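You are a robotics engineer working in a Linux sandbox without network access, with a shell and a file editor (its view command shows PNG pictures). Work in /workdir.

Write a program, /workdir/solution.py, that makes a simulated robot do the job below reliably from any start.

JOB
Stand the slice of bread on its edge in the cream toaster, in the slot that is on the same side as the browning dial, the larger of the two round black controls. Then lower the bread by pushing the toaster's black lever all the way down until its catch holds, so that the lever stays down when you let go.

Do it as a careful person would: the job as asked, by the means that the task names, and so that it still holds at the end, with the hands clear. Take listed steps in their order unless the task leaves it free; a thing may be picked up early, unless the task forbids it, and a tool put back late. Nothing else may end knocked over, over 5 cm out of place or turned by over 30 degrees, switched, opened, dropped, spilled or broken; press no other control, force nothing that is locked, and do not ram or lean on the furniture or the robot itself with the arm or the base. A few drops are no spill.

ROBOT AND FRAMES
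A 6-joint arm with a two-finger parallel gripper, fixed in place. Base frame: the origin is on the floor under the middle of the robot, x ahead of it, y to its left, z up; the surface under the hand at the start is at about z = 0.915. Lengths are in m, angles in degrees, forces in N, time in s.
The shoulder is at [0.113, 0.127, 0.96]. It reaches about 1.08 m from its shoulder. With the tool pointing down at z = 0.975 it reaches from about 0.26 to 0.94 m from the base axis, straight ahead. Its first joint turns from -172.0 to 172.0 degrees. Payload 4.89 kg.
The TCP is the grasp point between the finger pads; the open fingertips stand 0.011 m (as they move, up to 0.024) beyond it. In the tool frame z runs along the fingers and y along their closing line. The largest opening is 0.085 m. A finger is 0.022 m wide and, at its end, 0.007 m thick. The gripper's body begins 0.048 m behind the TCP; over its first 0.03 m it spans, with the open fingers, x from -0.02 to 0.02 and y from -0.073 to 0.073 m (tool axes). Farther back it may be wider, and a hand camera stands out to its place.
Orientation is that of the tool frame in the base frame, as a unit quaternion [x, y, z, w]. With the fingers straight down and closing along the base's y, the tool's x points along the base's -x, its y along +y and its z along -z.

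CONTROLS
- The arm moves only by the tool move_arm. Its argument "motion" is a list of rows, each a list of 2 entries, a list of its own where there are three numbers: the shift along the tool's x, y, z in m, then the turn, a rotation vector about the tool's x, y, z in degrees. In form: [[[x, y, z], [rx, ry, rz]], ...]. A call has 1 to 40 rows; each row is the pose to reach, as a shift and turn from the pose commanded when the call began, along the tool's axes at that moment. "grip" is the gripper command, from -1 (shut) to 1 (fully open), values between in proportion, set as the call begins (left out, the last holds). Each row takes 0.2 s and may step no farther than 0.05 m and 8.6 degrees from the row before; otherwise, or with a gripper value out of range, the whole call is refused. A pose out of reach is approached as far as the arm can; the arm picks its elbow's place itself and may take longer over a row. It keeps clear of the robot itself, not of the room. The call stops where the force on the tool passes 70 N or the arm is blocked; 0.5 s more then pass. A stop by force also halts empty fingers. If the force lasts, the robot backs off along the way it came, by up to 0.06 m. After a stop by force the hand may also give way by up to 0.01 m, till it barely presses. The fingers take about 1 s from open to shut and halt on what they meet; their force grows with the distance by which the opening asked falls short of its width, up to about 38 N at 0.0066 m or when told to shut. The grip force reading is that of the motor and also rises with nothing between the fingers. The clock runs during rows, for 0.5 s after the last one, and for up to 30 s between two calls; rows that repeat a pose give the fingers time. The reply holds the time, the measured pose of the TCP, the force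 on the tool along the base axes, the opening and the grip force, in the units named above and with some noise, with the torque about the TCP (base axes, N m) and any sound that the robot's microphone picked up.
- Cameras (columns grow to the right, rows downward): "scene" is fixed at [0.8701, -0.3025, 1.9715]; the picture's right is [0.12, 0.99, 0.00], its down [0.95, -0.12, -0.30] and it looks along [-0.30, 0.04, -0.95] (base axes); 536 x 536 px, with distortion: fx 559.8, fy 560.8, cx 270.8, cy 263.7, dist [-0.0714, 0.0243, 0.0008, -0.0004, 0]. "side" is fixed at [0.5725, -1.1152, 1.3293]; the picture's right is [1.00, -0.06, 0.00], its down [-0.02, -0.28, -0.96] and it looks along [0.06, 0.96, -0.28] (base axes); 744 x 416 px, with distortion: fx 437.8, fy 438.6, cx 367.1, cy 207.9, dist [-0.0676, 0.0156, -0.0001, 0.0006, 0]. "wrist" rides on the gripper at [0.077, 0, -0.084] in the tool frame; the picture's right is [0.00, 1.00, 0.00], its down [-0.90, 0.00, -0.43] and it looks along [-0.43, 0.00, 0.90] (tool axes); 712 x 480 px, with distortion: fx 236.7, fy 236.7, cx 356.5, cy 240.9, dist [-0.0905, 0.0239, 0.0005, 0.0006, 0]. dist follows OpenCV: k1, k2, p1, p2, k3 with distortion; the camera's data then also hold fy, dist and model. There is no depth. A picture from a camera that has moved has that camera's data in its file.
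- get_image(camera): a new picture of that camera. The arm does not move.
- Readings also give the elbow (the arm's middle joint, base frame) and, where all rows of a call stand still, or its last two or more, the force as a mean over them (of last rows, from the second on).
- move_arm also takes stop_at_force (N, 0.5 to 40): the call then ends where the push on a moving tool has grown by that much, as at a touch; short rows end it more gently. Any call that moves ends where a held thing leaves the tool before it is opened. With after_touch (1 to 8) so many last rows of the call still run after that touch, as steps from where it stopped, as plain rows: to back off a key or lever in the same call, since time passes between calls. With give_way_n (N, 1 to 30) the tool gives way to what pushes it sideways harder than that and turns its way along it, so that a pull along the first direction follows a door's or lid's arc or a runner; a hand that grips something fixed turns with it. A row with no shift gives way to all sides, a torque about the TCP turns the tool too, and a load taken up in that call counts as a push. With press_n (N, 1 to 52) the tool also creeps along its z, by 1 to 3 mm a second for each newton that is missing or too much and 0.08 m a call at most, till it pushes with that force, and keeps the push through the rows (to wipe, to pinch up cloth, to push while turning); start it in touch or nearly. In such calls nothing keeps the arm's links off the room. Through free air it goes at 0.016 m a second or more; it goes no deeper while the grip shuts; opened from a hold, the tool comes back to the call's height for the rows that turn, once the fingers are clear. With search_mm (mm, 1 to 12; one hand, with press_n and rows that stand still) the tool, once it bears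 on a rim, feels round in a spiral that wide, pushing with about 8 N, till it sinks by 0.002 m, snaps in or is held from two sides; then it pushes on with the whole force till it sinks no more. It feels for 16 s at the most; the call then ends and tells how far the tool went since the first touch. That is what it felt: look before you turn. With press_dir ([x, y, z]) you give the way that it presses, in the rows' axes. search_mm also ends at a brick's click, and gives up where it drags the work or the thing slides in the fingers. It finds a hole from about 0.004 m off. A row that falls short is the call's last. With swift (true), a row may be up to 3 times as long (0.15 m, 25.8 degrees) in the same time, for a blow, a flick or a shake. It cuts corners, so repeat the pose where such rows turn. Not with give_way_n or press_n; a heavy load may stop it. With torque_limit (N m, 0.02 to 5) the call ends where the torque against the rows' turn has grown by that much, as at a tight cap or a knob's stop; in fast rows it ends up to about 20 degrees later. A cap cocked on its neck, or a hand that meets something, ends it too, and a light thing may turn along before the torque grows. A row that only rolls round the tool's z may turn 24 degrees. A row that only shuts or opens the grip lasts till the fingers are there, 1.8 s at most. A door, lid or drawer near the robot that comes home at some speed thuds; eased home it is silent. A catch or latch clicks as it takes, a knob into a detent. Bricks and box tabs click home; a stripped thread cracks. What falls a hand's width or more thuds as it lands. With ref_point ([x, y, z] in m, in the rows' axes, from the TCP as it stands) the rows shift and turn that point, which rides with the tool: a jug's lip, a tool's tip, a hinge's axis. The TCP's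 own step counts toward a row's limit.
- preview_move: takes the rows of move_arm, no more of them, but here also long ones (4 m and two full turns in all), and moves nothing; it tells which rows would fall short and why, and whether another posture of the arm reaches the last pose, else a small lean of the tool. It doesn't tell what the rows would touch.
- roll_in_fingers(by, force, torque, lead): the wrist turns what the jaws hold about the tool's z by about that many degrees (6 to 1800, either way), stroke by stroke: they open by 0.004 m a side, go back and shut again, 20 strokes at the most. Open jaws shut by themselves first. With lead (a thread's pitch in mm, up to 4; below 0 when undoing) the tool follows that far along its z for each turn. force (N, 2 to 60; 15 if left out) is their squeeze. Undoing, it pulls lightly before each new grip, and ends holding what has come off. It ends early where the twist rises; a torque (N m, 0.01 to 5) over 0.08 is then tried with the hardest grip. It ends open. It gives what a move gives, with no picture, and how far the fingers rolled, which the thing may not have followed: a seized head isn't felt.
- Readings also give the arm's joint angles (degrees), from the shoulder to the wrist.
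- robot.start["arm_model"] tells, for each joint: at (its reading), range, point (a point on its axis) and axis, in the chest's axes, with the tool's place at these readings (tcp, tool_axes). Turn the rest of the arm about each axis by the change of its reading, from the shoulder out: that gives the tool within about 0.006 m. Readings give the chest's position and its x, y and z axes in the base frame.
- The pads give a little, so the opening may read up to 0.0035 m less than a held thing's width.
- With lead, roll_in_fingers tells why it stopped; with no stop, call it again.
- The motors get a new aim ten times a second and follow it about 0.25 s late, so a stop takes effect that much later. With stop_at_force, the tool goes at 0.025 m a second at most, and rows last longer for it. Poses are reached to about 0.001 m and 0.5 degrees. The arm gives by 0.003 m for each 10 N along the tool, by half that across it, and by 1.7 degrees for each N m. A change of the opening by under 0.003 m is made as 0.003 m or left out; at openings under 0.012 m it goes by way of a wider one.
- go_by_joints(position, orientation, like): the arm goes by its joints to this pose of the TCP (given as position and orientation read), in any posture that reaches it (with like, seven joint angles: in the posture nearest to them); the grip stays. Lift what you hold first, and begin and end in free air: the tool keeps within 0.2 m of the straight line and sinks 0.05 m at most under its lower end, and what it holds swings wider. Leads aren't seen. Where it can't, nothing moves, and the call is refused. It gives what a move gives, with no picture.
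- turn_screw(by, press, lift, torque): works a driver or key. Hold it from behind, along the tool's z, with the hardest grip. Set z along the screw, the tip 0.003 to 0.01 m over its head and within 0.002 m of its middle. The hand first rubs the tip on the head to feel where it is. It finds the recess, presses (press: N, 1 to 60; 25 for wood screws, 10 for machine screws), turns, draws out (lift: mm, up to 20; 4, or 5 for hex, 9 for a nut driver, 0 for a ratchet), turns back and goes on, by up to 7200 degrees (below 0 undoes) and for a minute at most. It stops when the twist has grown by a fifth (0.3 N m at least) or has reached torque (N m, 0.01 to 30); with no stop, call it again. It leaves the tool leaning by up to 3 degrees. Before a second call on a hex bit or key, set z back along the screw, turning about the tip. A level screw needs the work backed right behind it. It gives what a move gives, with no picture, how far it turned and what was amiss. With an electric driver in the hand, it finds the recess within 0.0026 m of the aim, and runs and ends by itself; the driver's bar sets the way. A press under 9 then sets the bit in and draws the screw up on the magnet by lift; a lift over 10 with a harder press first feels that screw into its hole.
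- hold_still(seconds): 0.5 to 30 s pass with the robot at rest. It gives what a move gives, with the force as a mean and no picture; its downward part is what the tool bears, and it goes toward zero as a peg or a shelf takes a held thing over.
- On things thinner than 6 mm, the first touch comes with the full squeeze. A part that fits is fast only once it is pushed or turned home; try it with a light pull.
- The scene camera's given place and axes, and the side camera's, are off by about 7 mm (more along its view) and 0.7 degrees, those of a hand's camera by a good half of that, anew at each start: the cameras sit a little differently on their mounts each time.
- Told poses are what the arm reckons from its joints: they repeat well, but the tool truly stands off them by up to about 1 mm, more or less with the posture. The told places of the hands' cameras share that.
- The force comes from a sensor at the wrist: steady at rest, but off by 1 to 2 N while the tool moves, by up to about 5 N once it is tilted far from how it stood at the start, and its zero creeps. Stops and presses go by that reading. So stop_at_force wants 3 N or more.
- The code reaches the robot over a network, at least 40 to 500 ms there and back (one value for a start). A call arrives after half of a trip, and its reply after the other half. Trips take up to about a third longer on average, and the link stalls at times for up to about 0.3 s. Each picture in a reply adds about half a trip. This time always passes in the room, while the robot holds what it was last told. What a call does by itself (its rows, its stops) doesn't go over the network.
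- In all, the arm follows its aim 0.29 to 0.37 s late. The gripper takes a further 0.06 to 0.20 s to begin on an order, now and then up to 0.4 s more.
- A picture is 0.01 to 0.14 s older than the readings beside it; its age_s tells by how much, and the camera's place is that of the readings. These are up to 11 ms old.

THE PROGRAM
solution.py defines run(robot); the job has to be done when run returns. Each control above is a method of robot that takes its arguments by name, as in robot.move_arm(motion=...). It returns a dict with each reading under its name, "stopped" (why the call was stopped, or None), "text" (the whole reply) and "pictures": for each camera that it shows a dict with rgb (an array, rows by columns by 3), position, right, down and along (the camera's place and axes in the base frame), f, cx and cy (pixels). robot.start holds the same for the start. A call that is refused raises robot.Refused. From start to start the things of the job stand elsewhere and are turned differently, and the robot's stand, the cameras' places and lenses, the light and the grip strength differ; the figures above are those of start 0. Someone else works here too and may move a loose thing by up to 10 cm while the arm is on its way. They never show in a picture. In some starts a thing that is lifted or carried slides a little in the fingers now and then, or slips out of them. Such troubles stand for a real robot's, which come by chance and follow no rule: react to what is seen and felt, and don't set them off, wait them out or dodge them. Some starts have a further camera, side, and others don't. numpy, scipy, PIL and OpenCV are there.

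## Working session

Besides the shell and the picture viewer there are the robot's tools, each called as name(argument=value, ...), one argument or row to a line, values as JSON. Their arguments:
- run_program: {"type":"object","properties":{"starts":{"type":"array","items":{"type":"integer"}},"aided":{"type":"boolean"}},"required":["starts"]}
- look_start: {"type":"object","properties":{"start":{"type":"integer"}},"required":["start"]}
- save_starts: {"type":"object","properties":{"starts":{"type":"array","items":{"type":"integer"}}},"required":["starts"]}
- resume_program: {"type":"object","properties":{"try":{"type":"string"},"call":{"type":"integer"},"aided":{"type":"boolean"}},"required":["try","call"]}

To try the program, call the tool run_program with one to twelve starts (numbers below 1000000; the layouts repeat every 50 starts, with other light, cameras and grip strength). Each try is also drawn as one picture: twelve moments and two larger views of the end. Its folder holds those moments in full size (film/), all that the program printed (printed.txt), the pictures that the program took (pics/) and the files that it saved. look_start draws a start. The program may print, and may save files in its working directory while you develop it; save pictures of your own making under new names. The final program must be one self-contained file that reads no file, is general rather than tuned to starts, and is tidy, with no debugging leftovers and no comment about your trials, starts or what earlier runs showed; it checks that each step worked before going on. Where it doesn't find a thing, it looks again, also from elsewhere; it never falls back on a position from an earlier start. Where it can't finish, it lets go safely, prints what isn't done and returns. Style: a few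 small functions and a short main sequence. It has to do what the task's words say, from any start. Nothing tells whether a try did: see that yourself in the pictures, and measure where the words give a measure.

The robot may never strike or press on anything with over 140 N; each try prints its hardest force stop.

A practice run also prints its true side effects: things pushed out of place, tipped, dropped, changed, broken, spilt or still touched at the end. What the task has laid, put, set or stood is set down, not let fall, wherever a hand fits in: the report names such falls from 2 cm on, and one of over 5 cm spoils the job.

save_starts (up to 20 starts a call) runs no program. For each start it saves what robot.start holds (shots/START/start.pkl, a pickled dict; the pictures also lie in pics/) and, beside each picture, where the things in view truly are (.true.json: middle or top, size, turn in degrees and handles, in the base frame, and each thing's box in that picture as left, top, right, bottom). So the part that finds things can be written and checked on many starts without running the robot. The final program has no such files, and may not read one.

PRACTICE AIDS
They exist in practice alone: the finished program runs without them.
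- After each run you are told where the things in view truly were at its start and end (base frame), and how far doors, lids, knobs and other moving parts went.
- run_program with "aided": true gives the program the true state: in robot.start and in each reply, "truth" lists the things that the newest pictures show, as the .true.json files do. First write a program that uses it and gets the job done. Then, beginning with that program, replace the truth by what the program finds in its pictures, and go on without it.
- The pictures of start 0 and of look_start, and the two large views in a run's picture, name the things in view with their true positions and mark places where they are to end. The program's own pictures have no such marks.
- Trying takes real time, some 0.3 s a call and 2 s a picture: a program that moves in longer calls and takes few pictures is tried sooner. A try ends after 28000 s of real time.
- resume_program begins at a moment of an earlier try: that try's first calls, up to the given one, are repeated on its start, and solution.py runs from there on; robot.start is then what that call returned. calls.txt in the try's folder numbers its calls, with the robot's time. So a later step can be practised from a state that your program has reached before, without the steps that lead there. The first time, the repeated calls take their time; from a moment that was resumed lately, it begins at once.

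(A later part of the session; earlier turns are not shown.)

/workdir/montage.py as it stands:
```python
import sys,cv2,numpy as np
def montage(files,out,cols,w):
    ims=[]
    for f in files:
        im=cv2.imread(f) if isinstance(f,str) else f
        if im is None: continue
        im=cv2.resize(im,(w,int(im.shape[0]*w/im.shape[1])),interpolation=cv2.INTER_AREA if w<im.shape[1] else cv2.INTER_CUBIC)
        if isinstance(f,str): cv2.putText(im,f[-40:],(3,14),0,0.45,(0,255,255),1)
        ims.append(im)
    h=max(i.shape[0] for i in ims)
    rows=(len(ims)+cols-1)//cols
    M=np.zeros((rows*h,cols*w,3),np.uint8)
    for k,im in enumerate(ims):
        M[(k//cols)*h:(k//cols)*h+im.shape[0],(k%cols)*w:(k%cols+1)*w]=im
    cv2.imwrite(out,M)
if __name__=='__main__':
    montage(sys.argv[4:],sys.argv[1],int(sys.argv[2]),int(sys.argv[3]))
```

run_program(
  starts=[0,1,3,4,5,6,8,9,10,11],
  aided=true,
)

```text
start 0: the program ran to its end; ended at 100 s after 65 calls; force stops 0; side effects: none; picture: runs/020_start0/film.png
truly, at the start (base frame, m): slice of bread middle [0.664, -0.519, 0.922]; right toaster slot top [0.817, -0.288, 1.035], turned 0.0 degrees; toaster lever middle [0.786, -0.26, 1.041], slid to -0.0 (shut 0.0, open 0.076)
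truly, at the end (base frame, m): slice of bread middle [0.818, -0.283, 1.009]; toaster lever middle [0.786, -0.26, 0.966], slid to 0.0754 (shut 0.0, open 0.076); toaster browning dial middle [0.677, -0.29, 0.953], turned to 100.0 degrees (shut 0.0, open 250.0); toaster cancel button middle [0.68, -0.23, 0.953], slid to -0.0 (shut 0.0, open 0.002); kitchen scale tare button middle [0.676, -0.123, 0.934], slid to -0.0 (shut 0.0, open 0.002); toaster middle [0.817, -0.26, 1.01], turned -90.0 degrees; kitchen scale middle [0.76, -0.065, 0.924], turned -88.0 degrees; kettle switch middle [0.713, 0.128, 0.953], turned to 0.0 degrees (shut 0.0, open 14.0)
truly, parts that move: toaster lever slides from 0 (shut) to 76 (open) mm: -0 at the start, -0 to 75.7 on the way, 75.4 at the end; toaster browning dial turns from 0 (shut) to 250 (open) degrees: 100 at the start, 100 to 100 on the way, 100 at the end; kitchen scale tare button slides from 0 (shut) to 2 (open) mm: -0 at the start, -0 to -0 on the way, -0 at the end; dial turns from 0 (shut) to 355 (open) degrees: 0 at the start, 0 to 0 on the way, 0 at the end; kettle lid turns from 0 (shut) to 82 (open) degrees: -0 at the start, -0 to -0 on the way, -0 at the end; toaster cancel button slides from 0 (shut) to 2 (open) mm: -0 at the start, -0 to -0 on the way, -0 at the end; kettle switch turns from 0 (shut) to 14 (open) degrees: 0 at the start, 0 to 0 on the way, 0 at the end

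start 1: the program ran to its end; ended at 114 s after 74 calls; force stops 0; side effects: none; picture: runs/020_start1/film.png
truly, at the start (base frame, m): slice of bread middle [0.625, -0.485, 0.922]; right toaster slot top [0.817, -0.288, 1.035], turned 0.0 degrees; toaster lever middle [0.786, -0.26, 1.041], slid to -0.0 (shut 0.0, open 0.076)
truly, at the end (base frame, m): slice of bread middle [0.814, -0.285, 1.014]; toaster lever middle [0.786, -0.26, 0.966], slid to 0.0754 (shut 0.0, open 0.076); toaster browning dial middle [0.677, -0.29, 0.953], turned to 100.0 degrees (shut 0.0, open 250.0); toaster cancel button middle [0.68, -0.23, 0.953], slid to -0.0 (shut 0.0, open 0.002); kitchen scale tare button middle [0.676, -0.123, 0.934], slid to -0.0 (shut 0.0, open 0.002); toaster middle [0.817, -0.26, 1.01], turned -90.0 degrees; kitchen scale middle [0.76, -0.065, 0.924], turned -88.0 degrees; left top drawer middle [0.653, -0.021, 0.79], slid to 0.0 (shut 0.0, open 0.48); kettle switch middle [0.713, 0.128, 0.953], turned to 0.0 degrees (shut 0.0, open 14.0)
truly, parts that move: toaster lever slides from 0 (shut) to 76 (open) mm: -0 at the start, -0 to 75.7 on the way, 75.4 at the end; toaster browning dial turns from 0 (shut) to 250 (open) degrees: 100 at the start, 100 to 100 on the way, 100 at the end; kitchen scale tare button slides from 0 (shut) to 2 (open) mm: -0 at the start, -0 to -0 on the way, -0 at the end; dial turns from 0 (shut) to 355 (open) degrees: 0 at the start, 0 to 0 on the way, 0 at the end; toaster cancel button slides from 0 (shut) to 2 (open) mm: -0 at the start, -0 to -0 on the way, -0 at the end; left top drawer slides from 0 (shut) to 480 (open) mm: 0 at the start, 0 to 0 on the way, 0 at the end; kettle switch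 turns from 0 (shut) to 14 (open) degrees: 0 at the start, 0 to 0 on the way, 0 at the end; dishwasher door turns from 0 (shut) to 89 (open) degrees: -0 at the start, -0 to -0 on the way, -0 at the end

start 3: the program ran to its end; ended at 120 s after 65 calls; force stops 0; side effects: none; picture: runs/020_start3/film.png
truly, at the start (base frame, m): slice of bread middle [0.684, -0.507, 0.922]; right toaster slot top [0.867, -0.238, 1.035], turned 0.0 degrees; toaster lever middle [0.836, -0.21, 1.041], slid to -0.0 (shut 0.0, open 0.076)
truly, at the end (base frame, m): slice of bread middle [0.87, -0.233, 1.009]; right toaster slot top [0.867, -0.238, 0.96], turned 0.0 degrees; toaster lever middle [0.836, -0.21, 0.966], slid to 0.0754 (shut 0.0, open 0.076); toaster browning dial middle [0.727, -0.24, 0.953], turned to 100.0 degrees (shut 0.0, open 250.0); toaster cancel button middle [0.73, -0.18, 0.953], slid to -0.0 (shut 0.0, open 0.002); kitchen scale tare button middle [0.726, -0.073, 0.934], slid to -0.0 (shut 0.0, open 0.002); toaster middle [0.867, -0.21, 1.01], turned -90.0 degrees; kitchen scale middle [0.81, -0.015, 0.924], turned -88.0 degrees; left top drawer middle [0.703, 0.029, 0.79], slid to 0.0 (shut 0.0, open 0.48); kettle switch middle [0.763, 0.178, 0.953], turned to 0.0 degrees (shut 0.0, open 14.0)
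truly, parts that move: toaster lever slides from 0 (shut) to 76 (open) mm: -0 at the start, -0 to 75.7 on the way, 75.4 at the end; toaster browning dial turns from 0 (shut) to 250 (open) degrees: 100 at the start, 100 to 100 on the way, 100 at the end; toaster cancel button slides from 0 (shut) to 2 (open) mm: -0 at the start, -0 to -0 on the way, -0 at the end; kitchen scale tare button slides from 0 (shut) to 2 (open) mm: -0 at the start, -0 to -0 on the way, -0 at the end; dial turns from 0 (shut) to 355 (open) degrees: 0 at the start, 0 to 0 on the way, 0 at the end; left top drawer slides from 0 (shut) to 480 (open) mm: 0 at the start, 0 to 0 on the way, 0 at the end; kettle switch turns from 0 (shut) to 14 (open) degrees: 0 at the start, 0 to 0 on the way, 0 at the end; cracker box flap turns from 0 (shut) to 190 (open) degrees: -0 at the start, -0 to -0 on the way, -0 at the end

start 4: the program ran to its end; ended at 130 s after 65 calls; force stops 0; side effects: none; picture: runs/020_start4/film.png
truly, at the start (base frame, m): slice of bread middle [0.697, -0.499, 0.922]; right toaster slot top [0.817, -0.238, 1.035], turned 0.0 degrees; toaster lever middle [0.786, -0.21, 1.041], slid to -0.0 (shut 0.0, open 0.076)
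truly, at the end (base frame, m): slice of bread middle [0.815, -0.234, 1.015]; toaster lever middle [0.786, -0.21, 0.966], slid to 0.0754 (shut 0.0, open 0.076); toaster browning dial middle [0.676, -0.24, 0.953], turned to 100.0 degrees (shut 0.0, open 250.0); toaster cancel button middle [0.68, -0.18, 0.953], slid to -0.0 (shut 0.0, open 0.002); kitchen scale tare button middle [0.676, -0.073, 0.934], slid to -0.0 (shut 0.0, open 0.002); toaster middle [0.817, -0.21, 1.01], turned -90.0 degrees; kitchen scale middle [0.76, -0.015, 0.924], turned -88.0 degrees; kettle switch middle [0.713, 0.177, 0.953], turned to 0.0 degrees (shut 0.0, open 14.0)
truly, parts that move: toaster lever slides from 0 (shut) to 76 (open) mm: -0 at the start, -0 to 75.7 on the way, 75.4 at the end; toaster browning dial turns from 0 (shut) to 250 (open) degrees: 100 at the start, 100 to 100 on the way, 100 at the end; kitchen scale tare button slides from 0 (shut) to 2 (open) mm: -0 at the start, -0 to -0 on the way, -0 at the end; dial turns from 0 (shut) to 355 (open) degrees: 0 at the start, 0 to 0 on the way, 0 at the end; kettle lid turns from 0 (shut) to 82 (open) degrees: -0 at the start, -0 to -0 on the way, -0 at the end; toaster cancel button slides from 0 (shut) to 2 (open) mm: -0 at the start, -0 to -0 on the way, -0 at the end; kettle switch turns from 0 (shut) to 14 (open) degrees: 0 at the start, 0 to 0 on the way, 0 at the end; dishwasher door turns from 0 (shut) to 89 (open) degrees: -0 at the start, -0 to -0 on the way, -0 at the end

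start 5: the program ran to its end; ended at 117 s after 74 calls; force stops 0; side effects: none; picture: runs/020_start5/film.png
truly, at the start (base frame, m): slice of bread middle [0.586, -0.41, 0.922]; right toaster slot top [0.867, -0.288, 1.035], turned 0.0 degrees; toaster lever middle [0.836, -0.26, 1.041], slid to -0.0 (shut 0.0, open 0.076); kettle lid middle [0.861, 0.179, 1.13], turned to -0.0 degrees (shut 0.0, open 82.0); kettle switch middle [0.763, 0.127, 0.953], turned to 0.0 degrees (shut 0.0, open 14.0)
truly, at the end (base frame, m): slice of bread middle [0.864, -0.284, 1.014]; toaster lever middle [0.836, -0.26, 0.966], slid to 0.0754 (shut 0.0, open 0.076); toaster browning dial middle [0.726, -0.29, 0.953], turned to 100.0 degrees (shut 0.0, open 250.0); toaster cancel button middle [0.73, -0.23, 0.953], slid to -0.0 (shut 0.0, open 0.002); kitchen scale tare button middle [0.726, -0.123, 0.934], slid to -0.0 (shut 0.0, open 0.002); toaster middle [0.867, -0.26, 1.01], turned -90.0 degrees; kitchen scale middle [0.81, -0.065, 0.924], turned -88.0 degrees; left top drawer middle [0.703, -0.021, 0.79], slid to 0.0 (shut 0.0, open 0.48); kettle switch middle [0.763, 0.127, 0.953], turned to 0.0 degrees (shut 0.0, open 14.0)
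truly, parts that move: toaster lever slides from 0 (shut) to 76 (open) mm: -0 at the start, -0 to 75.8 on the way, 75.4 at the end; kettle lid turns from 0 (shut) to 82 (open) degrees: -0 at the start, -0 to -0 on the way, -0 at the end; kettle switch turns from 0 (shut) to 14 (open) degrees: 0 at the start, 0 to 0 on the way, 0 at the end; toaster browning dial turns from 0 (shut) to 250 (open) degrees: 100 at the start, 100 to 100 on the way, 100 at the end; toaster cancel button slides from 0 (shut) to 2 (open) mm: -0 at the start, -0 to -0 on the way, -0 at the end; kitchen scale tare button slides from 0 (shut) to 2 (open) mm: -0 at the start, -0 to -0 on the way, -0 at the end; dial turns from 0 (shut) to 355 (open) degrees: 0 at the start, 0 to 0 on the way, 0 at the end; left top drawer slides from 0 (shut) to 480 (open) mm: 0 at the start, 0 to 0 on the way, 0 at the end

start 6: the program ran to its end; ended at 108 s after 67 calls; force stops 0; side effects: none; picture: runs/020_start6/film.png
truly, at the start (base frame, m): slice of bread middle [0.649, -0.405, 0.922]; right toaster slot top [0.867, -0.238, 1.035], turned 0.0 degrees; toaster lever middle [0.836, -0.21, 1.041], slid to -0.0 (shut 0.0, open 0.076)
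truly, at the end (base frame, m): slice of bread middle [0.872, -0.233, 1.009]; toaster lever middle [0.836, -0.21, 0.966], slid to 0.0754 (shut 0.0, open 0.076); toaster browning dial middle [0.726, -0.24, 0.953], turned to 100.0 degrees (shut 0.0, open 250.0); toaster cancel button middle [0.73, -0.18, 0.953], slid to -0.0 (shut 0.0, open 0.002); kitchen scale tare button middle [0.726, -0.073, 0.934], slid to -0.0 (shut 0.0, open 0.002); toaster middle [0.867, -0.21, 1.01], turned -90.0 degrees; kitchen scale middle [0.81, -0.015, 0.924], turned -88.0 degrees; left top drawer middle [0.703, 0.029, 0.79], slid to 0.0 (shut 0.0, open 0.48); kettle switch middle [0.763, 0.177, 0.953], turned to 0.0 degrees (shut 0.0, open 14.0)
truly, parts that move: toaster lever slides from 0 (shut) to 76 (open) mm: -0 at the start, -0 to 75.7 on the way, 75.4 at the end; toaster cancel button slides from 0 (shut) to 2 (open) mm: -0 at the start, -0 to -0 on the way, -0 at the end; toaster browning dial turns from 0 (shut) to 250 (open) degrees: 100 at the start, 100 to 100 on the way, 100 at the end; kitchen scale tare button slides from 0 (shut) to 2 (open) mm: -0 at the start, -0 to -0 on the way, -0 at the end; dial turns from 0 (shut) to 355 (open) degrees: 0 at the start, 0 to 0 on the way, 0 at the end; kettle lid turns from 0 (shut) to 82 (open) degrees: -0 at the start, -0 to -0 on the way, -0 at the end; left top drawer slides from 0 (shut) to 480 (open) mm: 0 at the start, 0 to 0 on the way, 0 at the end; kettle switch turns from 0 (shut) to 14 (open) degrees: 0 at the start, 0 to 0 on the way, 0 at the end

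start 8: the program ran to its end; ended at 85 s after 56 calls; force stops 0; side effects: none; picture: runs/020_start8/film.png
truly, at the start (base frame, m): slice of bread middle [0.532, -0.583, 0.922]; right toaster slot top [0.817, -0.338, 1.035], turned 0.0 degrees; toaster lever middle [0.786, -0.31, 1.041], slid to -0.0 (shut 0.0, open 0.076)
truly, at the end (base frame, m): slice of bread middle [0.814, -0.333, 1.009]; right toaster slot top [0.817, -0.338, 0.96], turned 0.0 degrees; toaster lever middle [0.786, -0.31, 0.966], slid to 0.0754 (shut 0.0, open 0.076); toaster browning dial middle [0.676, -0.34, 0.953], turned to 100.0 degrees (shut 0.0, open 250.0); toaster cancel button middle [0.68, -0.28, 0.953], slid to -0.0 (shut 0.0, open 0.002); kitchen scale tare button middle [0.676, -0.173, 0.934], slid to -0.0 (shut 0.0, open 0.002); toaster middle [0.817, -0.31, 1.01], turned -90.0 degrees; kitchen scale middle [0.76, -0.115, 0.924], turned -88.0 degrees; left top drawer middle [0.653, -0.071, 0.79], slid to 0.0 (shut 0.0, open 0.48); kettle switch middle [0.713, 0.077, 0.953], turned to 0.0 degrees (shut 0.0, open 14.0)
truly, parts that move: toaster lever slides from 0 (shut) to 76 (open) mm: -0 at the start, -0 to 75.7 on the way, 75.4 at the end; toaster cancel button slides from 0 (shut) to 2 (open) mm: -0 at the start, -0 to -0 on the way, -0 at the end; toaster browning dial turns from 0 (shut) to 250 (open) degrees: 100 at the start, 100 to 100 on the way, 100 at the end; kitchen scale tare button slides from 0 (shut) to 2 (open) mm: -0 at the start, -0 to -0 on the way, -0 at the end; dial turns from 0 (shut) to 355 (open) degrees: 0 at the start, 0 to 0 on the way, 0 at the end; kettle lid turns from 0 (shut) to 82 (open) degrees: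 -0 at the start, -0 to -0 on the way, -0 at the end; kettle switch turns from 0 (shut) to 14 (open) degrees: 0 at the start, 0 to 0 on the way, 0 at the end; left top drawer slides from 0 (shut) to 480 (open) mm: 0 at the start, 0 to 0 on the way, 0 at the end

start 9: the program ran to its end; ended at 105 s after 65 calls; force stops 0; side effects: none; picture: runs/020_start9/film.png
truly, at the start (base frame, m): slice of bread middle [0.635, -0.541, 0.922]; right toaster slot top [0.867, -0.338, 1.035], turned 0.0 degrees; toaster lever middle [0.836, -0.31, 1.041], slid to -0.0 (shut 0.0, open 0.076)
truly, at the end (base frame, m): slice of bread middle [0.87, -0.333, 1.009]; toaster lever middle [0.836, -0.31, 0.966], slid to 0.0754 (shut 0.0, open 0.076); toaster browning dial middle [0.727, -0.34, 0.953], turned to 100.0 degrees (shut 0.0, open 250.0); toaster cancel button middle [0.73, -0.28, 0.953], slid to -0.0 (shut 0.0, open 0.002); kitchen scale tare button middle [0.726, -0.173, 0.934], slid to -0.0 (shut 0.0, open 0.002); toaster middle [0.867, -0.31, 1.01], turned -90.0 degrees; kitchen scale middle [0.81, -0.115, 0.924], turned -88.0 degrees; left top drawer middle [0.703, -0.071, 0.79], slid to 0.0 (shut 0.0, open 0.48); kettle switch middle [0.763, 0.078, 0.953], turned to 0.0 degrees (shut 0.0, open 14.0)
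truly, parts that move: toaster lever slides from 0 (shut) to 76 (open) mm: -0 at the start, -0 to 75.7 on the way, 75.4 at the end; toaster cancel button slides from 0 (shut) to 2 (open) mm: -0 at the start, -0 to -0 on the way, -0 at the end; toaster browning dial turns from 0 (shut) to 250 (open) degrees: 100 at the start, 100 to 100 on the way, 100 at the end; kitchen scale tare button slides from 0 (shut) to 2 (open) mm: -0 at the start, -0 to -0 on the way, -0 at the end; dial turns from 0 (shut) to 355 (open) degrees: 0 at the start, 0 to 0 on the way, 0 at the end; kettle lid turns from 0 (shut) to 82 (open) degrees: -0 at the start, -0 to -0 on the way, -0 at the end; left top drawer slides from 0 (shut) to 480 (open) mm: 0 at the start, 0 to 0 on the way, 0 at the end; kettle switch turns from 0 (shut) to 14 (open) degrees: 0 at the start, 0 to 0 on the way, 0 at the end

start 10: the program ran to its end; ended at 105 s after 65 calls; force stops 0; side effects: none; picture: runs/020_start10/film.png
truly, at the start (base frame, m): slice of bread middle [0.599, -0.346, 0.922]; right toaster slot top [0.867, -0.238, 1.035], turned 0.0 degrees; toaster lever middle [0.836, -0.21, 1.041], slid to -0.0 (shut 0.0, open 0.076); toaster cancel button middle [0.73, -0.18, 0.953], slid to -0.0 (shut 0.0, open 0.002); toaster browning dial middle [0.727, -0.24, 0.953], turned to 100.0 degrees (shut 0.0, open 250.0); kitchen scale tare button middle [0.726, -0.073, 0.934], slid to -0.0 (shut 0.0, open 0.002)
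truly, at the end (base frame, m): slice of bread middle [0.862, -0.232, 1.009]; toaster lever middle [0.836, -0.21, 0.966], slid to 0.0754 (shut 0.0, open 0.076); toaster browning dial middle [0.727, -0.24, 0.953], turned to 100.0 degrees (shut 0.0, open 250.0); toaster cancel button middle [0.73, -0.18, 0.953], slid to -0.0 (shut 0.0, open 0.002); kitchen scale tare button middle [0.726, -0.073, 0.934], slid to -0.0 (shut 0.0, open 0.002); toaster middle [0.867, -0.21, 1.01], turned -90.0 degrees; kitchen scale middle [0.81, -0.015, 0.924], turned -88.0 degrees; kettle switch middle [0.763, 0.178, 0.953], turned to 0.0 degrees (shut 0.0, open 14.0)
truly, parts that move: toaster lever slides from 0 (shut) to 76 (open) mm: -0 at the start, -0 to 75.7 on the way, 75.4 at the end; toaster cancel button slides from 0 (shut) to 2 (open) mm: -0 at the start, -0 to -0 on the way, -0 at the end; toaster browning dial turns from 0 (shut) to 250 (open) degrees: 100 at the start, 100 to 100 on the way, 100 at the end; kitchen scale tare button slides from 0 (shut) to 2 (open) mm: -0 at the start, -0 to -0 on the way, -0 at the end; dial turns from 0 (shut) to 355 (open) degrees: 0 at the start, 0 to 0 on the way, 0 at the end; kettle switch turns from 0 (shut) to 14 (open) degrees: 0 at the start, 0 to 0 on the way, 0 at the end; dishwasher door turns from 0 (shut) to 89 (open) degrees: -0 at the start, -0 to -0 on the way, -0 at the end

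start 11: the program ran to its end; ended at 234 s after 118 calls; force stops 0; side effects: none; picture: runs/020_start11/film.png
truly, at the start (base frame, m): slice of bread middle [0.68, -0.442, 0.922]; right toaster slot top [0.917, -0.238, 1.035], turned 0.0 degrees; toaster lever middle [0.886, -0.21, 1.041], slid to -0.0 (shut 0.0, open 0.076)
truly, at the end (base frame, m): slice of bread middle [0.921, -0.234, 1.009]; right toaster slot top [0.917, -0.238, 0.96], turned 0.0 degrees; toaster lever middle [0.886, -0.21, 0.966], slid to 0.0754 (shut 0.0, open 0.076); toaster browning dial middle [0.776, -0.24, 0.953], turned to 100.0 degrees (shut 0.0, open 250.0); toaster cancel button middle [0.78, -0.18, 0.953], slid to -0.0 (shut 0.0, open 0.002); kitchen scale tare button middle [0.776, -0.073, 0.934], slid to -0.0 (shut 0.0, open 0.002); toaster middle [0.917, -0.21, 1.01], turned -90.0 degrees; kitchen scale middle [0.86, -0.015, 0.924], turned -88.0 degrees; left top drawer middle [0.753, 0.029, 0.79], slid to 0.0 (shut 0.0, open 0.48); kettle switch middle [0.813, 0.177, 0.953], turned to 0.0 degrees (shut 0.0, open 14.0)
truly, parts that move: toaster lever slides from 0 (shut) to 76 (open) mm: -0 at the start, -0 to 75.7 on the way, 75.4 at the end; toaster cancel button slides from 0 (shut) to 2 (open) mm: -0 at the start, -0 to -0 on the way, -0 at the end; toaster browning dial turns from 0 (shut) to 250 (open) degrees: 100 at the start, 100 to 100 on the way, 100 at the end; kitchen scale tare button slides from 0 (shut) to 2 (open) mm: -0 at the start, -0 to -0 on the way, -0 at the end; dial turns from 0 (shut) to 355 (open) degrees: 0 at the start, 0 to 0 on the way, 0 at the end; kettle lid turns from 0 (shut) to 82 (open) degrees: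 -0 at the start, -0 to -0 on the way, -0 at the end; kettle switch turns from 0 (shut) to 14 (open) degrees: 0 at the start, 0 to 0 on the way, 0 at the end; left top drawer slides from 0 (shut) to 480 (open) mm: 0 at the start, 0 to 0 on the way, 0 at the end
```

```bash
cd /workdir; grep -v "PREVIEW\|CONTROLS\|HANDLE" runs/020_start11/log.txt | sed -n '/SEEN/,$p' | cut -c1-150 | sed 's/\[\[.*//' | uniq | head -90
```

```text
SEEN [ 0.6811 -0.4428  0.928 ] 37.4 [0.1069 0.1022]
mv t=35.7 [ 0.7442 -0.3941  0.9566] err [-0.   0.4  0.6] F [0.2, -0.3, 0.1] gap 0.0603 0.1  
   TRUE [0.68, -0.442, 0.922] 0.928 
THERE 0 36037
mv t=38.8 [ 0.7444 -0.3954  0.9378] err [ 0.2 -0.9 -0.2] F [0.1, -0.1, -0.5] gap 0.0603 0.2  
   TRUE [0.68, -0.442, 0.922] 0.928 
THERE 0 45201
mv t=45.4 [ 0.6391 -0.5229  0.9389] err [0.6 0.3 0.9] F [0.1, -0.4, -0.4] gap 0.0603 0.0  
mv t=47.1 [ 0.639  -0.5232  0.9888] err [-0.1 -0.3 -0.1] F [-0.3, -0.3, -0.7] gap 0.0603 0.1  
mv t=50.2 [ 0.6669 -0.6005  1.0642] err [ 0.7 -0.5 -0.5] F [0.0, -0.3, -0.9] gap 0.0853 0.2  
   TRUE [0.609, -0.597, 0.922] 0.928 
SEEN [ 0.6109 -0.5976  0.928 ] -21.8 [0.1062 0.1029]
mv t=54.4 [ 0.6827 -0.6269  0.9556] err [-0.5 -0.4 -0.4] F [0.0, -0.1, -0.4] gap 0.0603 0.2  
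   TRUE [0.609, -0.597, 0.922] 0.928 
THERE 0 35563
mv t=57.5 [ 0.6835 -0.626   0.9383] err [0.3 0.5 0.3] F [0.2, -0.4, -0.3] gap 0.0603 0.0  
   TRUE [0.609, -0.597, 0.922] 0.928 
THERE 0 47597
mv t=62.6 [ 0.5822 -0.5935  0.9381] err [0.2 0.1 0.1] F [0.1, -0.8, -0.7] gap 0.0603 0.0  
mv t=64.3 [ 0.5821 -0.5935  0.9881] err [-0.1  0.  -0. ] F [0.4, -0.3, -0.7] gap 0.0603 0.0  
mv t=66.0 [ 0.574  -0.5967  1.0578] err [-0.2  0.9 -0.2] F [0.2, -0.6, -0.8] gap 0.0853 0.0  
   TRUE [0.506, -0.594, 0.921] 0.928 
SEEN [ 0.5074 -0.595   0.928 ] -0.2 [0.1061 0.1014]
mv t=73.5 [ 0.4073 -0.5876  0.9223] err [-0.5  0.   0.8] F [0.3, -0.9, -0.4] gap 0.0505 0.0  
mv t=76.8 [ 0.4532 -0.5875  0.9213] err [ 0.4  0.1 -0.2] F [0.4, -0.7, -1.2] gap 0.0505 0.0  
mv t=78.8 [ 0.4531 -0.5876  0.9213] err None F [0.5, -0.9, -1.3] gap 0.0145 0.1  
mv t=80.3 [ 0.4531 -0.5876  0.9213] err None F [0.3, -1.1, -0.9] gap 0.0093 1.2  
mv t=81.8 [ 0.4531 -0.5876  0.9213] err None F [0.3, -0.8, -1.3] gap 0.0145 0.0  
mv t=83.4 [ 0.4531 -0.5876  0.9213] err None F [0.5, -0.7, -0.9] gap 0.0093 1.2  
mv t=84.9 [ 0.4531 -0.5876  0.9213] err None F [0.2, -0.6, -0.8] gap 0.0139 0.2  
mv t=86.5 [ 0.4531 -0.5876  0.9213] err None F [0.3, -1.2, -1.2] gap 0.0093 0.9  
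mv t=88.1 [ 0.4531 -0.5876  0.9213] err None F [0.2, -1.0, -0.9] gap 0.0151 0.1  
mv t=89.8 [ 0.4531 -0.5876  0.9213] err None F [0.3, -1.1, -1.1] gap 0.0041 6.5  
mv t=92.7 [ 0.4959 -0.588   1.0117] err [-84.8  -0.4 -42.6] F [0.9, -0.3, -0.9] gap 0.0081 0.0 stopped in row 10: the held thing left the tool; the co
   TRUE [0.527, -0.594, 0.956] 1.006 
mv t=99.8 [ 0.4206 -0.1995  1.2846] err [ 0.6  0.5 -0.4] F [0.2, -0.6, -0.3] gap 0.0853 0.0  
   TRUE [0.497, -0.594, 0.921] 0.928 
mv t=104.2 [ 0.5634 -0.5866  1.0585] err [ 0.  -0.4  0.5] F [0.1, -0.4, -0.3] gap 0.0853 0.0  
   TRUE [0.497, -0.594, 0.921] 0.928 
SEEN [ 0.4991 -0.5942  0.928 ] -7.2 [0.1054 0.1017]
mv t=111.8 [ 0.4077 -0.5862  0.922 ] err [-0.1  0.6  0.5] F [0.8, -0.8, -0.7] gap 0.0505 0.1  
mv t=115.1 [ 0.4527 -0.5869  0.9214] err [-0.1 -0.1 -0.1] F [-0.1, -0.6, -0.8] gap 0.0505 0.1  
mv t=117.1 [ 0.4526 -0.5869  0.9214] err None F [0.3, -1.1, -0.9] gap 0.0145 0.0  
mv t=118.6 [ 0.4526 -0.5869  0.9214] err None F [0.4, -0.7, -1.1] gap 0.0093 1.0  
mv t=120.2 [ 0.4526 -0.5869  0.9214] err None F [0.3, -1.0, -1.1] gap 0.0151 0.1  
mv t=121.8 [ 0.4526 -0.5869  0.9214] err None F [0.7, -0.9, -1.2] gap 0.0084 1.1  
mv t=123.5 [ 0.4526 -0.5869  0.9214] err None F [0.2, -1.1, -0.7] gap 0.0145 0.1  
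mv t=125.3 [ 0.4526 -0.5869  0.9214] err None F [0.6, -1.0, -0.9] gap 0.0061 2.3  
mv t=129.8 [ 0.5677 -0.5865  1.0494] err [-7.9  0.4 -0.2] F [1.3, -0.3, -0.5] gap 0.0084 0.1 stopped in row 18: the held thing left the tool; the comm
   TRUE [0.607, -0.621, 0.922] 0.928 
mv t=136.8 [ 0.6625 -0.6216  1.0603] err [-3.7  1.7 -0.9] F [0.2, -0.6, -0.6] gap 0.0853 0.1  
   TRUE [0.607, -0.621, 0.922] 0.928 
SEEN [ 0.6087 -0.6215  0.928 ] -10.6 [0.1073 0.1035]
mv t=141.0 [ 0.682  -0.6348  0.9583] err [-0.8  0.5 -0.2] F [1.0, -0.6, -0.3] gap 0.0603 0.0  
   TRUE [0.607, -0.621, 0.922] 0.928 
THERE 0 49738
mv t=144.2 [ 0.683  -0.6354  0.9406] err [ 0.2 -0.1  0.1] F [0.9, -0.5, -0.3] gap 0.0603 0.0  
   TRUE [0.607, -0.621, 0.922] 0.928 
THERE 0 66292
mv t=149.2 [ 0.5792 -0.6206  0.9401] err [-0.4  0.2 -0.4] F [0.1, -0.8, -0.5] gap 0.0603 0.0  
mv t=151.0 [ 0.5791 -0.6208  0.9907] err [-0.1 -0.2  0.6] F [0.5, -0.3, -0.9] gap 0.0603 0.0  
mv t=152.9 [ 0.5751 -0.6214  1.0576] err [ 0.9  0.1 -0.4] F [0.2, -0.4, -0.8] gap 0.0853 0.1  
   TRUE [0.509, -0.622, 0.921] 0.928 
SEEN [ 0.5101 -0.6222  0.928 ] -0.7 [0.1061 0.1009]
mv t=156.3 [ 0.5873 -0.6234  0.9568] err [-0.  -0.2  0.8] F [0.3, -0.6, -0.9] gap 0.0603 0.0  
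   TRUE [0.509, -0.622, 0.921] 0.928 
THERE 0 33736
mv t=159.4 [ 0.5872 -0.6231  0.9375] err [-0.1  0.1 -0.5] F [0.3, 0.0, -0.3] gap 0.0603 0.0  
   TRUE [0.509, -0.622, 0.921] 0.928 
THERE 0 47665
mv t=162.5 [ 0.5808 -0.622   0.9376] err [-0.6  0.2 -0.4] F [-0.1, -0.7, -0.6] gap 0.0603 0.0  
mv t=164.2 [ 0.5811 -0.6225  0.9881] err [ 0.3 -0.5  0.5] F [0.3, -0.3, -1.0] gap 0.0603 0.1  
mv t=165.9 [ 0.5742 -0.6216  1.0578] err [ 0.   0.6 -0.2] F [0.4, -0.6, -1.0] gap 0.0853 0.1  
   TRUE [0.505, -0.622, 0.921] 0.928 
SEEN [ 0.506  -0.6222  0.928 ] -0.1 [0.106  0.1013]
mv t=173.5 [ 0.4084 -0.6143  0.9205] err [ 0.6  0.5 -1. ] F [0.3, -0.9, -0.6] gap 0.0505 0.0  
mv t=176.7 [ 0.4524 -0.6151  0.9215] err [-0.4 -0.3 -0. ] F [0.5, -0.6, -1.2] gap 0.0505 0.0  
mv t=178.4 [ 0.4522 -0.6152  0.9215] err None F [0.5, -0.8, -1.4] gap 0.0145 0.0  
mv t=180.0 [ 0.4522 -0.6152  0.9216] err None F [0.6, -0.9, -1.2] gap 0.0093 1.3  
mv t=185.0 [ 0.5812 -0.6154  1.054 ] err [ 1.1 -0.2 -0.3] F [1.6, 0.0, -0.9] gap 0.0093 0.9  
   TRUE [0.578, -0.623, 1.0] 1.055 
mv t=189.6 [ 0.649  -0.2398  1.0547] err [ 1.2 -0.7  0.7] F [0.1, -1.0, -1.0] gap 0.0093 1.0  
   TRUE [0.658, -0.243, 1.0] 1.055 
mv t=193.1 [ 0.6474 -0.2403  1.24  ] err [-0.4 -1.2  0.3] F [-0.2, -1.0, -1.3] gap 0.0093 0.7  
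   TRUE [0.656, -0.242, 1.185] 1.24 
mv t=196.9 [ 0.9073 -0.2385  1.2404] err [-0.5  1.1  0.7] F [-0.3, -0.8, -1.5] gap 0.0093 0.9  
   TRUE [0.916, -0.24, 1.187] 1.241 
mv t=199.2 [ 0.908  -0.2397  1.2204] err [ 0.2 -0.1  0.7] F [-0.1, -1.1, -1.1] gap 0.0093 1.0  
   TRUE [0.916, -0.241, 1.166] 1.221 
mv t=202.4 [ 0.908  -0.2397  1.1943] err [ 0.2 -0.1 -0.4] F [-0.3, -1.0, -0.5] gap 0.0093 0.8  
```

```bash
cd /workdir && cat > summ.py <<'E'
import sys,re,glob,numpy as np
np.set_printoptions(suppress=True,linewidth=200)
for d in sorted(glob.glob(f'runs/{sys.argv[1]}_start*'),key=lambda s:int(s.split('start')[1])):
    L=open(d+'/log.txt').read().splitlines(); pos=None; out=[]; fs=[]
    for l in L:
        m=re.match(r'mv t=(\S+) \[(.*?)\].* gap (\S+) (\S+)',l)
        if m:
            pos=np.array(m[2].split(),float); gap=float(m[3]); f=float(m[4])
            if 0.001<gap<0.012: fs.append(f)
        elif 'TRUE' in l and pos is not None and 0.001<gap<0.012 and pos[2]>1.21 and pos[0]>0.78:
            c=np.array(eval(l[l.index('['):l.index(']')+1])); k=np.array(eval(l[l.index('[['):])); k=k[np.argsort(k[:,0])]
            out=[gap,((c-pos)*1000).round(0),'near/far',round((k[:2,1].mean()-pos[1])*1000,1),round((k[2:,1].mean()-pos[1])*1000,1),'len',round(np.ptp(k[:,0]),3)]
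    print(d[5:],*out,'force',fs[:12],'there',[l[6:] for l in L if l.startswith('THERE') and not l.startswith('THERE 0 ')])
E
python3 summ.py 020
```

```text
020_start0 0.0089 [  8.  -0. -57.] near/far -2.2 2.8 len 0.114 force [1.7, 1.3, 0.7, 0.9, 1.1, 0.9, 0.4, 1.1] there []
020_start1 0.0092 [  6.  -1. -57.] near/far -3.8 2.7 len 0.109 force [2.7, 1.1, 1.1, 1.2, 1.4, 1.3, 1.3, 1.2] there ['13 7986', '23 6552']
020_start3 0.0093 [  9.  -1. -55.] near/far -3.0 0.5 len 0.114 force [1.4, 1.4, 0.9, 1.0, 0.5, 1.1, 1.1, 0.6] there []
020_start4 0.0091 [  8.  -1. -54.] near/far -3.6 0.4 len 0.109 force [2.8, 2.2, 2.2, 1.8, 1.8, 2.0, 1.2, 1.6] there []
020_start5 0.0092 [  7.   0. -56.] near/far -2.1 2.9 len 0.109 force [2.8, 1.4, 1.4, 1.2, 1.3, 2.0, 1.3, 1.2] there ['3 8417', '3 7842']
020_start6 0.0088 [  8.  -1. -57.] near/far -4.1 0.9 len 0.113 force [1.2, 1.7, 0.9, 1.4, 0.8, 0.9, 0.8, 0.7, 0.9] there []
020_start8 0.0092 [  7.  -1. -58.] near/far -3.3 2.2 len 0.113 force [1.7, 0.9, 0.9, 0.6, 1.1, 0.8, 0.9, 1.0] there []
020_start9 0.0092 [ 10.  -2. -56.] near/far -3.9 0.1 len 0.115 force [1.3, 0.8, 0.8, 1.2, 1.2, 1.0, 1.2, 1.3] there []
020_start10 0.0092 [  9.  -2. -55.] near/far -4.0 1.5 len 0.114 force [1.5, 0.7, 0.7, 1.3, 0.8, 0.6, 1.3, 1.1] there ['21 7026']
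020_start11 0.0093 [  8.  -1. -54.] near/far -2.3 0.7 len 0.113 force [1.2, 1.2, 0.9, 6.5, 0.0, 1.0, 1.1, 2.3, 0.1, 1.3, 0.9, 1.0] there []
```

```bash
cd /workdir && ls runs/020_start11/pics | grep png | tr '\n' ' '; grep "t=92.7\|t=129.8" runs/020_start11/log.txt
```

```text
000_scene.png 000_side.png 000_wrist.png 001_scene.png 003_wrist.png 006_wrist.png 008_wrist.png 012_wrist.png 013_scene.png 015_wrist.png 016_scene.png 018_wrist.png 022_wrist.png 024_wrist.png 029_wrist.png 033_wrist.png 036_wrist.png 041_wrist.png 057_wrist.png 058_scene.png 059_side.png 060_wrist.png 063_scene.png 065_wrist.png 078_wrist.png 079_scene.png 080_side.png 081_wrist.png 083_wrist.png 088_wrist.png 090_wrist.png 095_wrist.png 098_wrist.png 101_wrist.png 105_wrist.png 113_wrist.png 115_wrist.png 117_wrist.png 120_wrist.png 122_wrist.png 124_wrist.png 126_wrist.png 131_wrist.png 135_wrist.png 142_wrist.png mv t=92.7 [ 0.4959 -0.588   1.0117] err [-84.8  -0.4 -42.6] F [0.9, -0.3, -0.9] gap 0.0081 0.0 stopped in row 10: the held thing left the tool; the commanded pose is now the measured one 
mv t=129.8 [ 0.5677 -0.5865  1.0494] err [-7.9  0.4 -0.2] F [1.3, -0.3, -0.5] gap 0.0084 0.1 stopped in row 18: the held thing left the tool; the commanded pose is now the measured one 
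```

View /workdir/runs/020_start11/film.png

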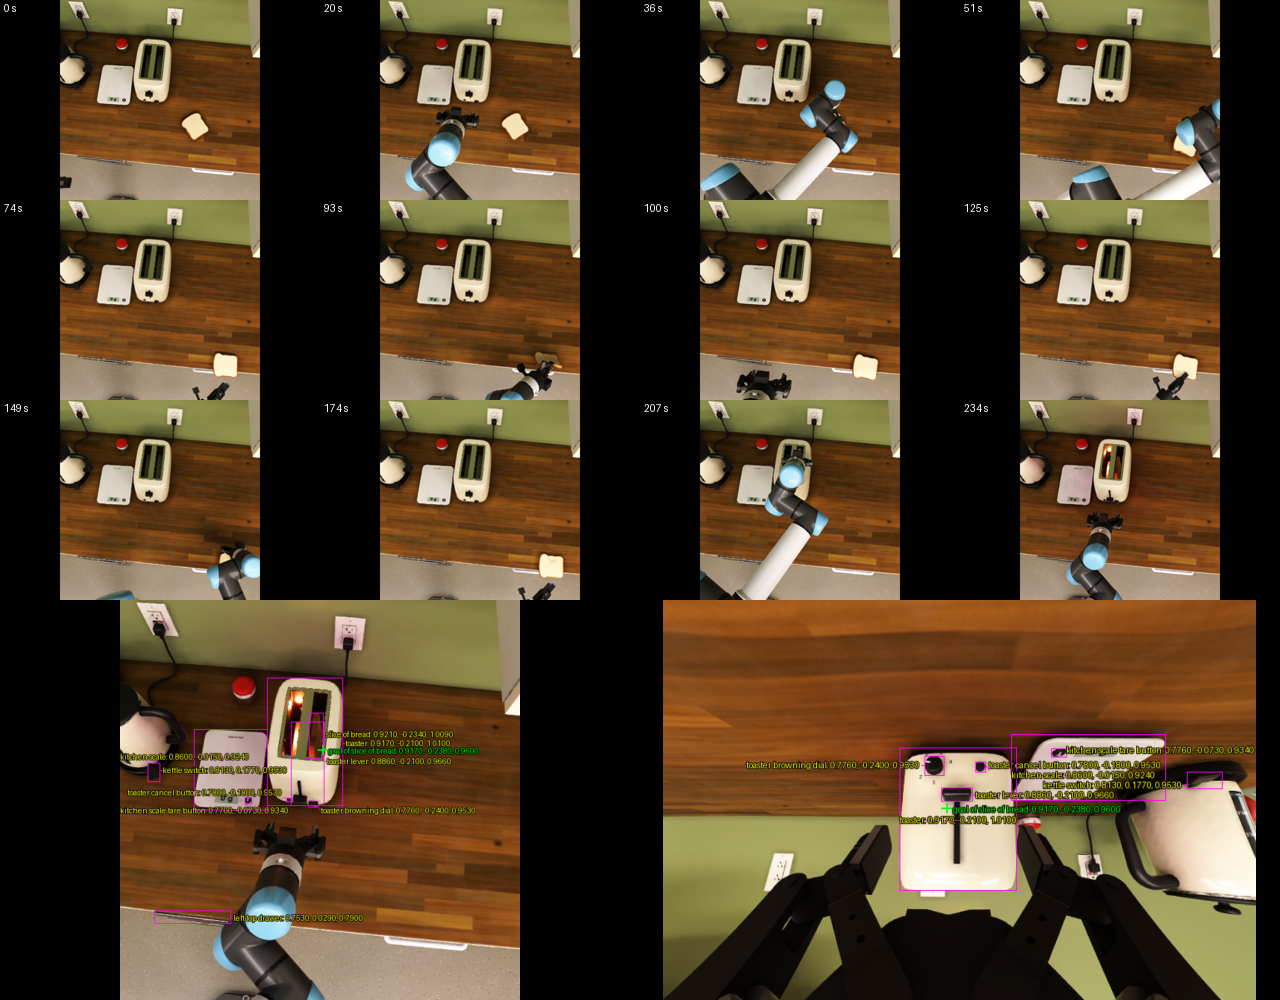

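```bash
cd /workdir && P=runs/020_start11/pics; python3 montage.py /tmp/m.png 2 712 $P/057_wrist.png $P/059_side.png $P/065_wrist.png $P/078_wrist.png; sed -n 36,48p runs/020_start11/calls.txt
```

```text
36 76.8 s move_arm
37 78.8 s move_arm
38 80.3 s move_arm
39 81.8 s move_arm
40 83.4 s move_arm
41 84.9 s move_arm
42 86.5 s move_arm
43 88.1 s move_arm
44 89.8 s move_arm
45 92.7 s move_arm
46 93.2 s get_image
47 93.9 s get_image
48 94.6 s get_image
```

View /tmp/m.png

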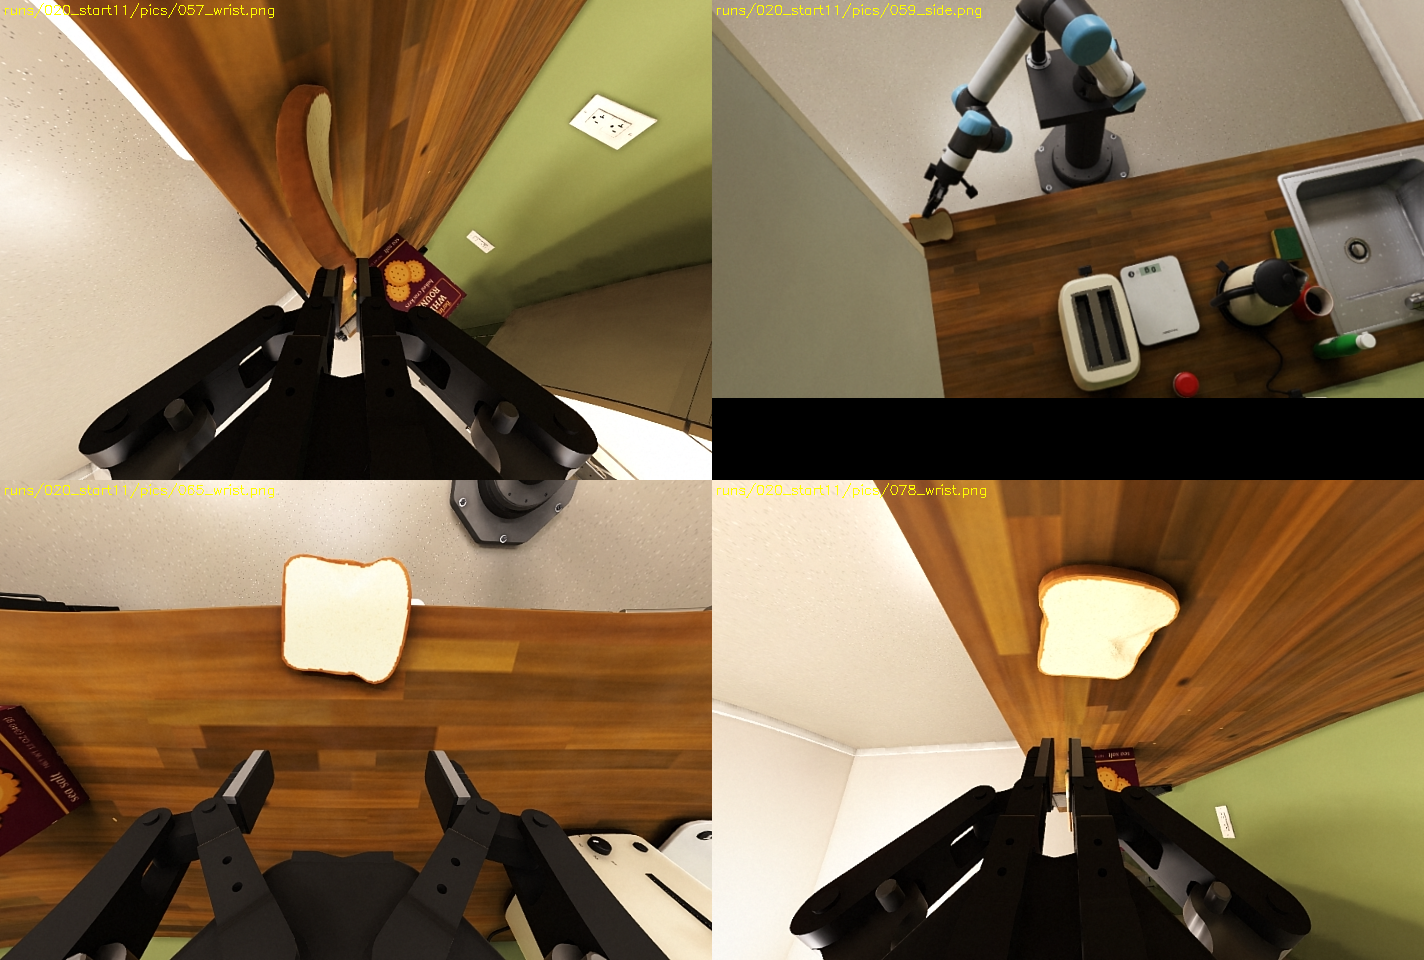

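```bash
cd /workdir && for d in runs/019_* runs/020_*; do echo -n "$d "; grep -m1 TRUE $d/log.txt | cut -c1-32 | tr '\n' ' '; grep -m1 SEEN $d/log.txt; done; python3 - <<'E'
import cv2,glob,numpy as np
rows=[[],[],[]]
for d in sorted(glob.glob('runs/019_*')+glob.glob('runs/020_*')):
    fs=sorted(glob.glob(d+'/pics/*wrist.png'))
    for r,k in zip(rows,(-7,-5,-3)):
        im=cv2.imread(fs[k]); h,w=im.shape[:2]
        r.append(cv2.resize(im[int(h*.05):int(h*.8),w//2-55:w//2+55],(110,360)))
cv2.imwrite('/tmp/m.png',np.vstack([np.hstack(r) for r in rows]))
E
```

```text
runs/019_start16    TRUE [0.807, -0.588, 0.922] 0 SEEN [ 0.806  -0.5891  0.928 ] -32.7 [0.1086 0.1037]
runs/019_start2    TRUE [0.569, -0.422, 0.922] 0 SEEN [ 0.5684 -0.4219  0.928 ] -21.3 [0.1095 0.1055]
runs/019_start7    TRUE [0.51, -0.461, 0.922] 0. SEEN [ 0.5115 -0.4622  0.928 ] 34.9 [0.1102 0.1062]
runs/020_start0    TRUE [0.664, -0.519, 0.922] 0 SEEN [ 0.6638 -0.5189  0.928 ] -3.3 [0.1086 0.1037]
runs/020_start1    TRUE [0.625, -0.485, 0.922] 0 SEEN [ 0.625  -0.4865  0.928 ] -29.8 [0.1092 0.1044]
runs/020_start10    TRUE [0.599, -0.346, 0.922] 0 SEEN [ 0.6008 -0.3448  0.928 ] -42.4 [0.1077 0.1033]
runs/020_start11    TRUE [0.68, -0.442, 0.922] 0. SEEN [ 0.6811 -0.4428  0.928 ] 37.4 [0.1069 0.1022]
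runs/020_start3    TRUE [0.684, -0.507, 0.922] 0 SEEN [ 0.6846 -0.5053  0.928 ] 39.1 [0.1078 0.1038]
runs/020_start4    TRUE [0.697, -0.499, 0.922] 0 SEEN [ 0.699  -0.4988  0.928 ] 25.4 [0.1084 0.1035]
runs/020_start5    TRUE [0.586, -0.41, 0.922] 0. SEEN [ 0.5875 -0.4122  0.928 ] -29.3 [0.1079 0.1038]
runs/020_start6    TRUE [0.649, -0.405, 0.922] 0 SEEN [ 0.6513 -0.4059  0.928 ] 4.1 [0.1097 0.1052]
runs/020_start8    TRUE [0.532, -0.583, 0.922] 0 SEEN [ 0.5316 -0.5843  0.928 ] -22.2 [0.1108 0.1069]
runs/020_start9    TRUE [0.635, -0.541, 0.922] 0 SEEN [ 0.6348 -0.5395  0.928 ] 22.2 [0.1081 0.1042]
```

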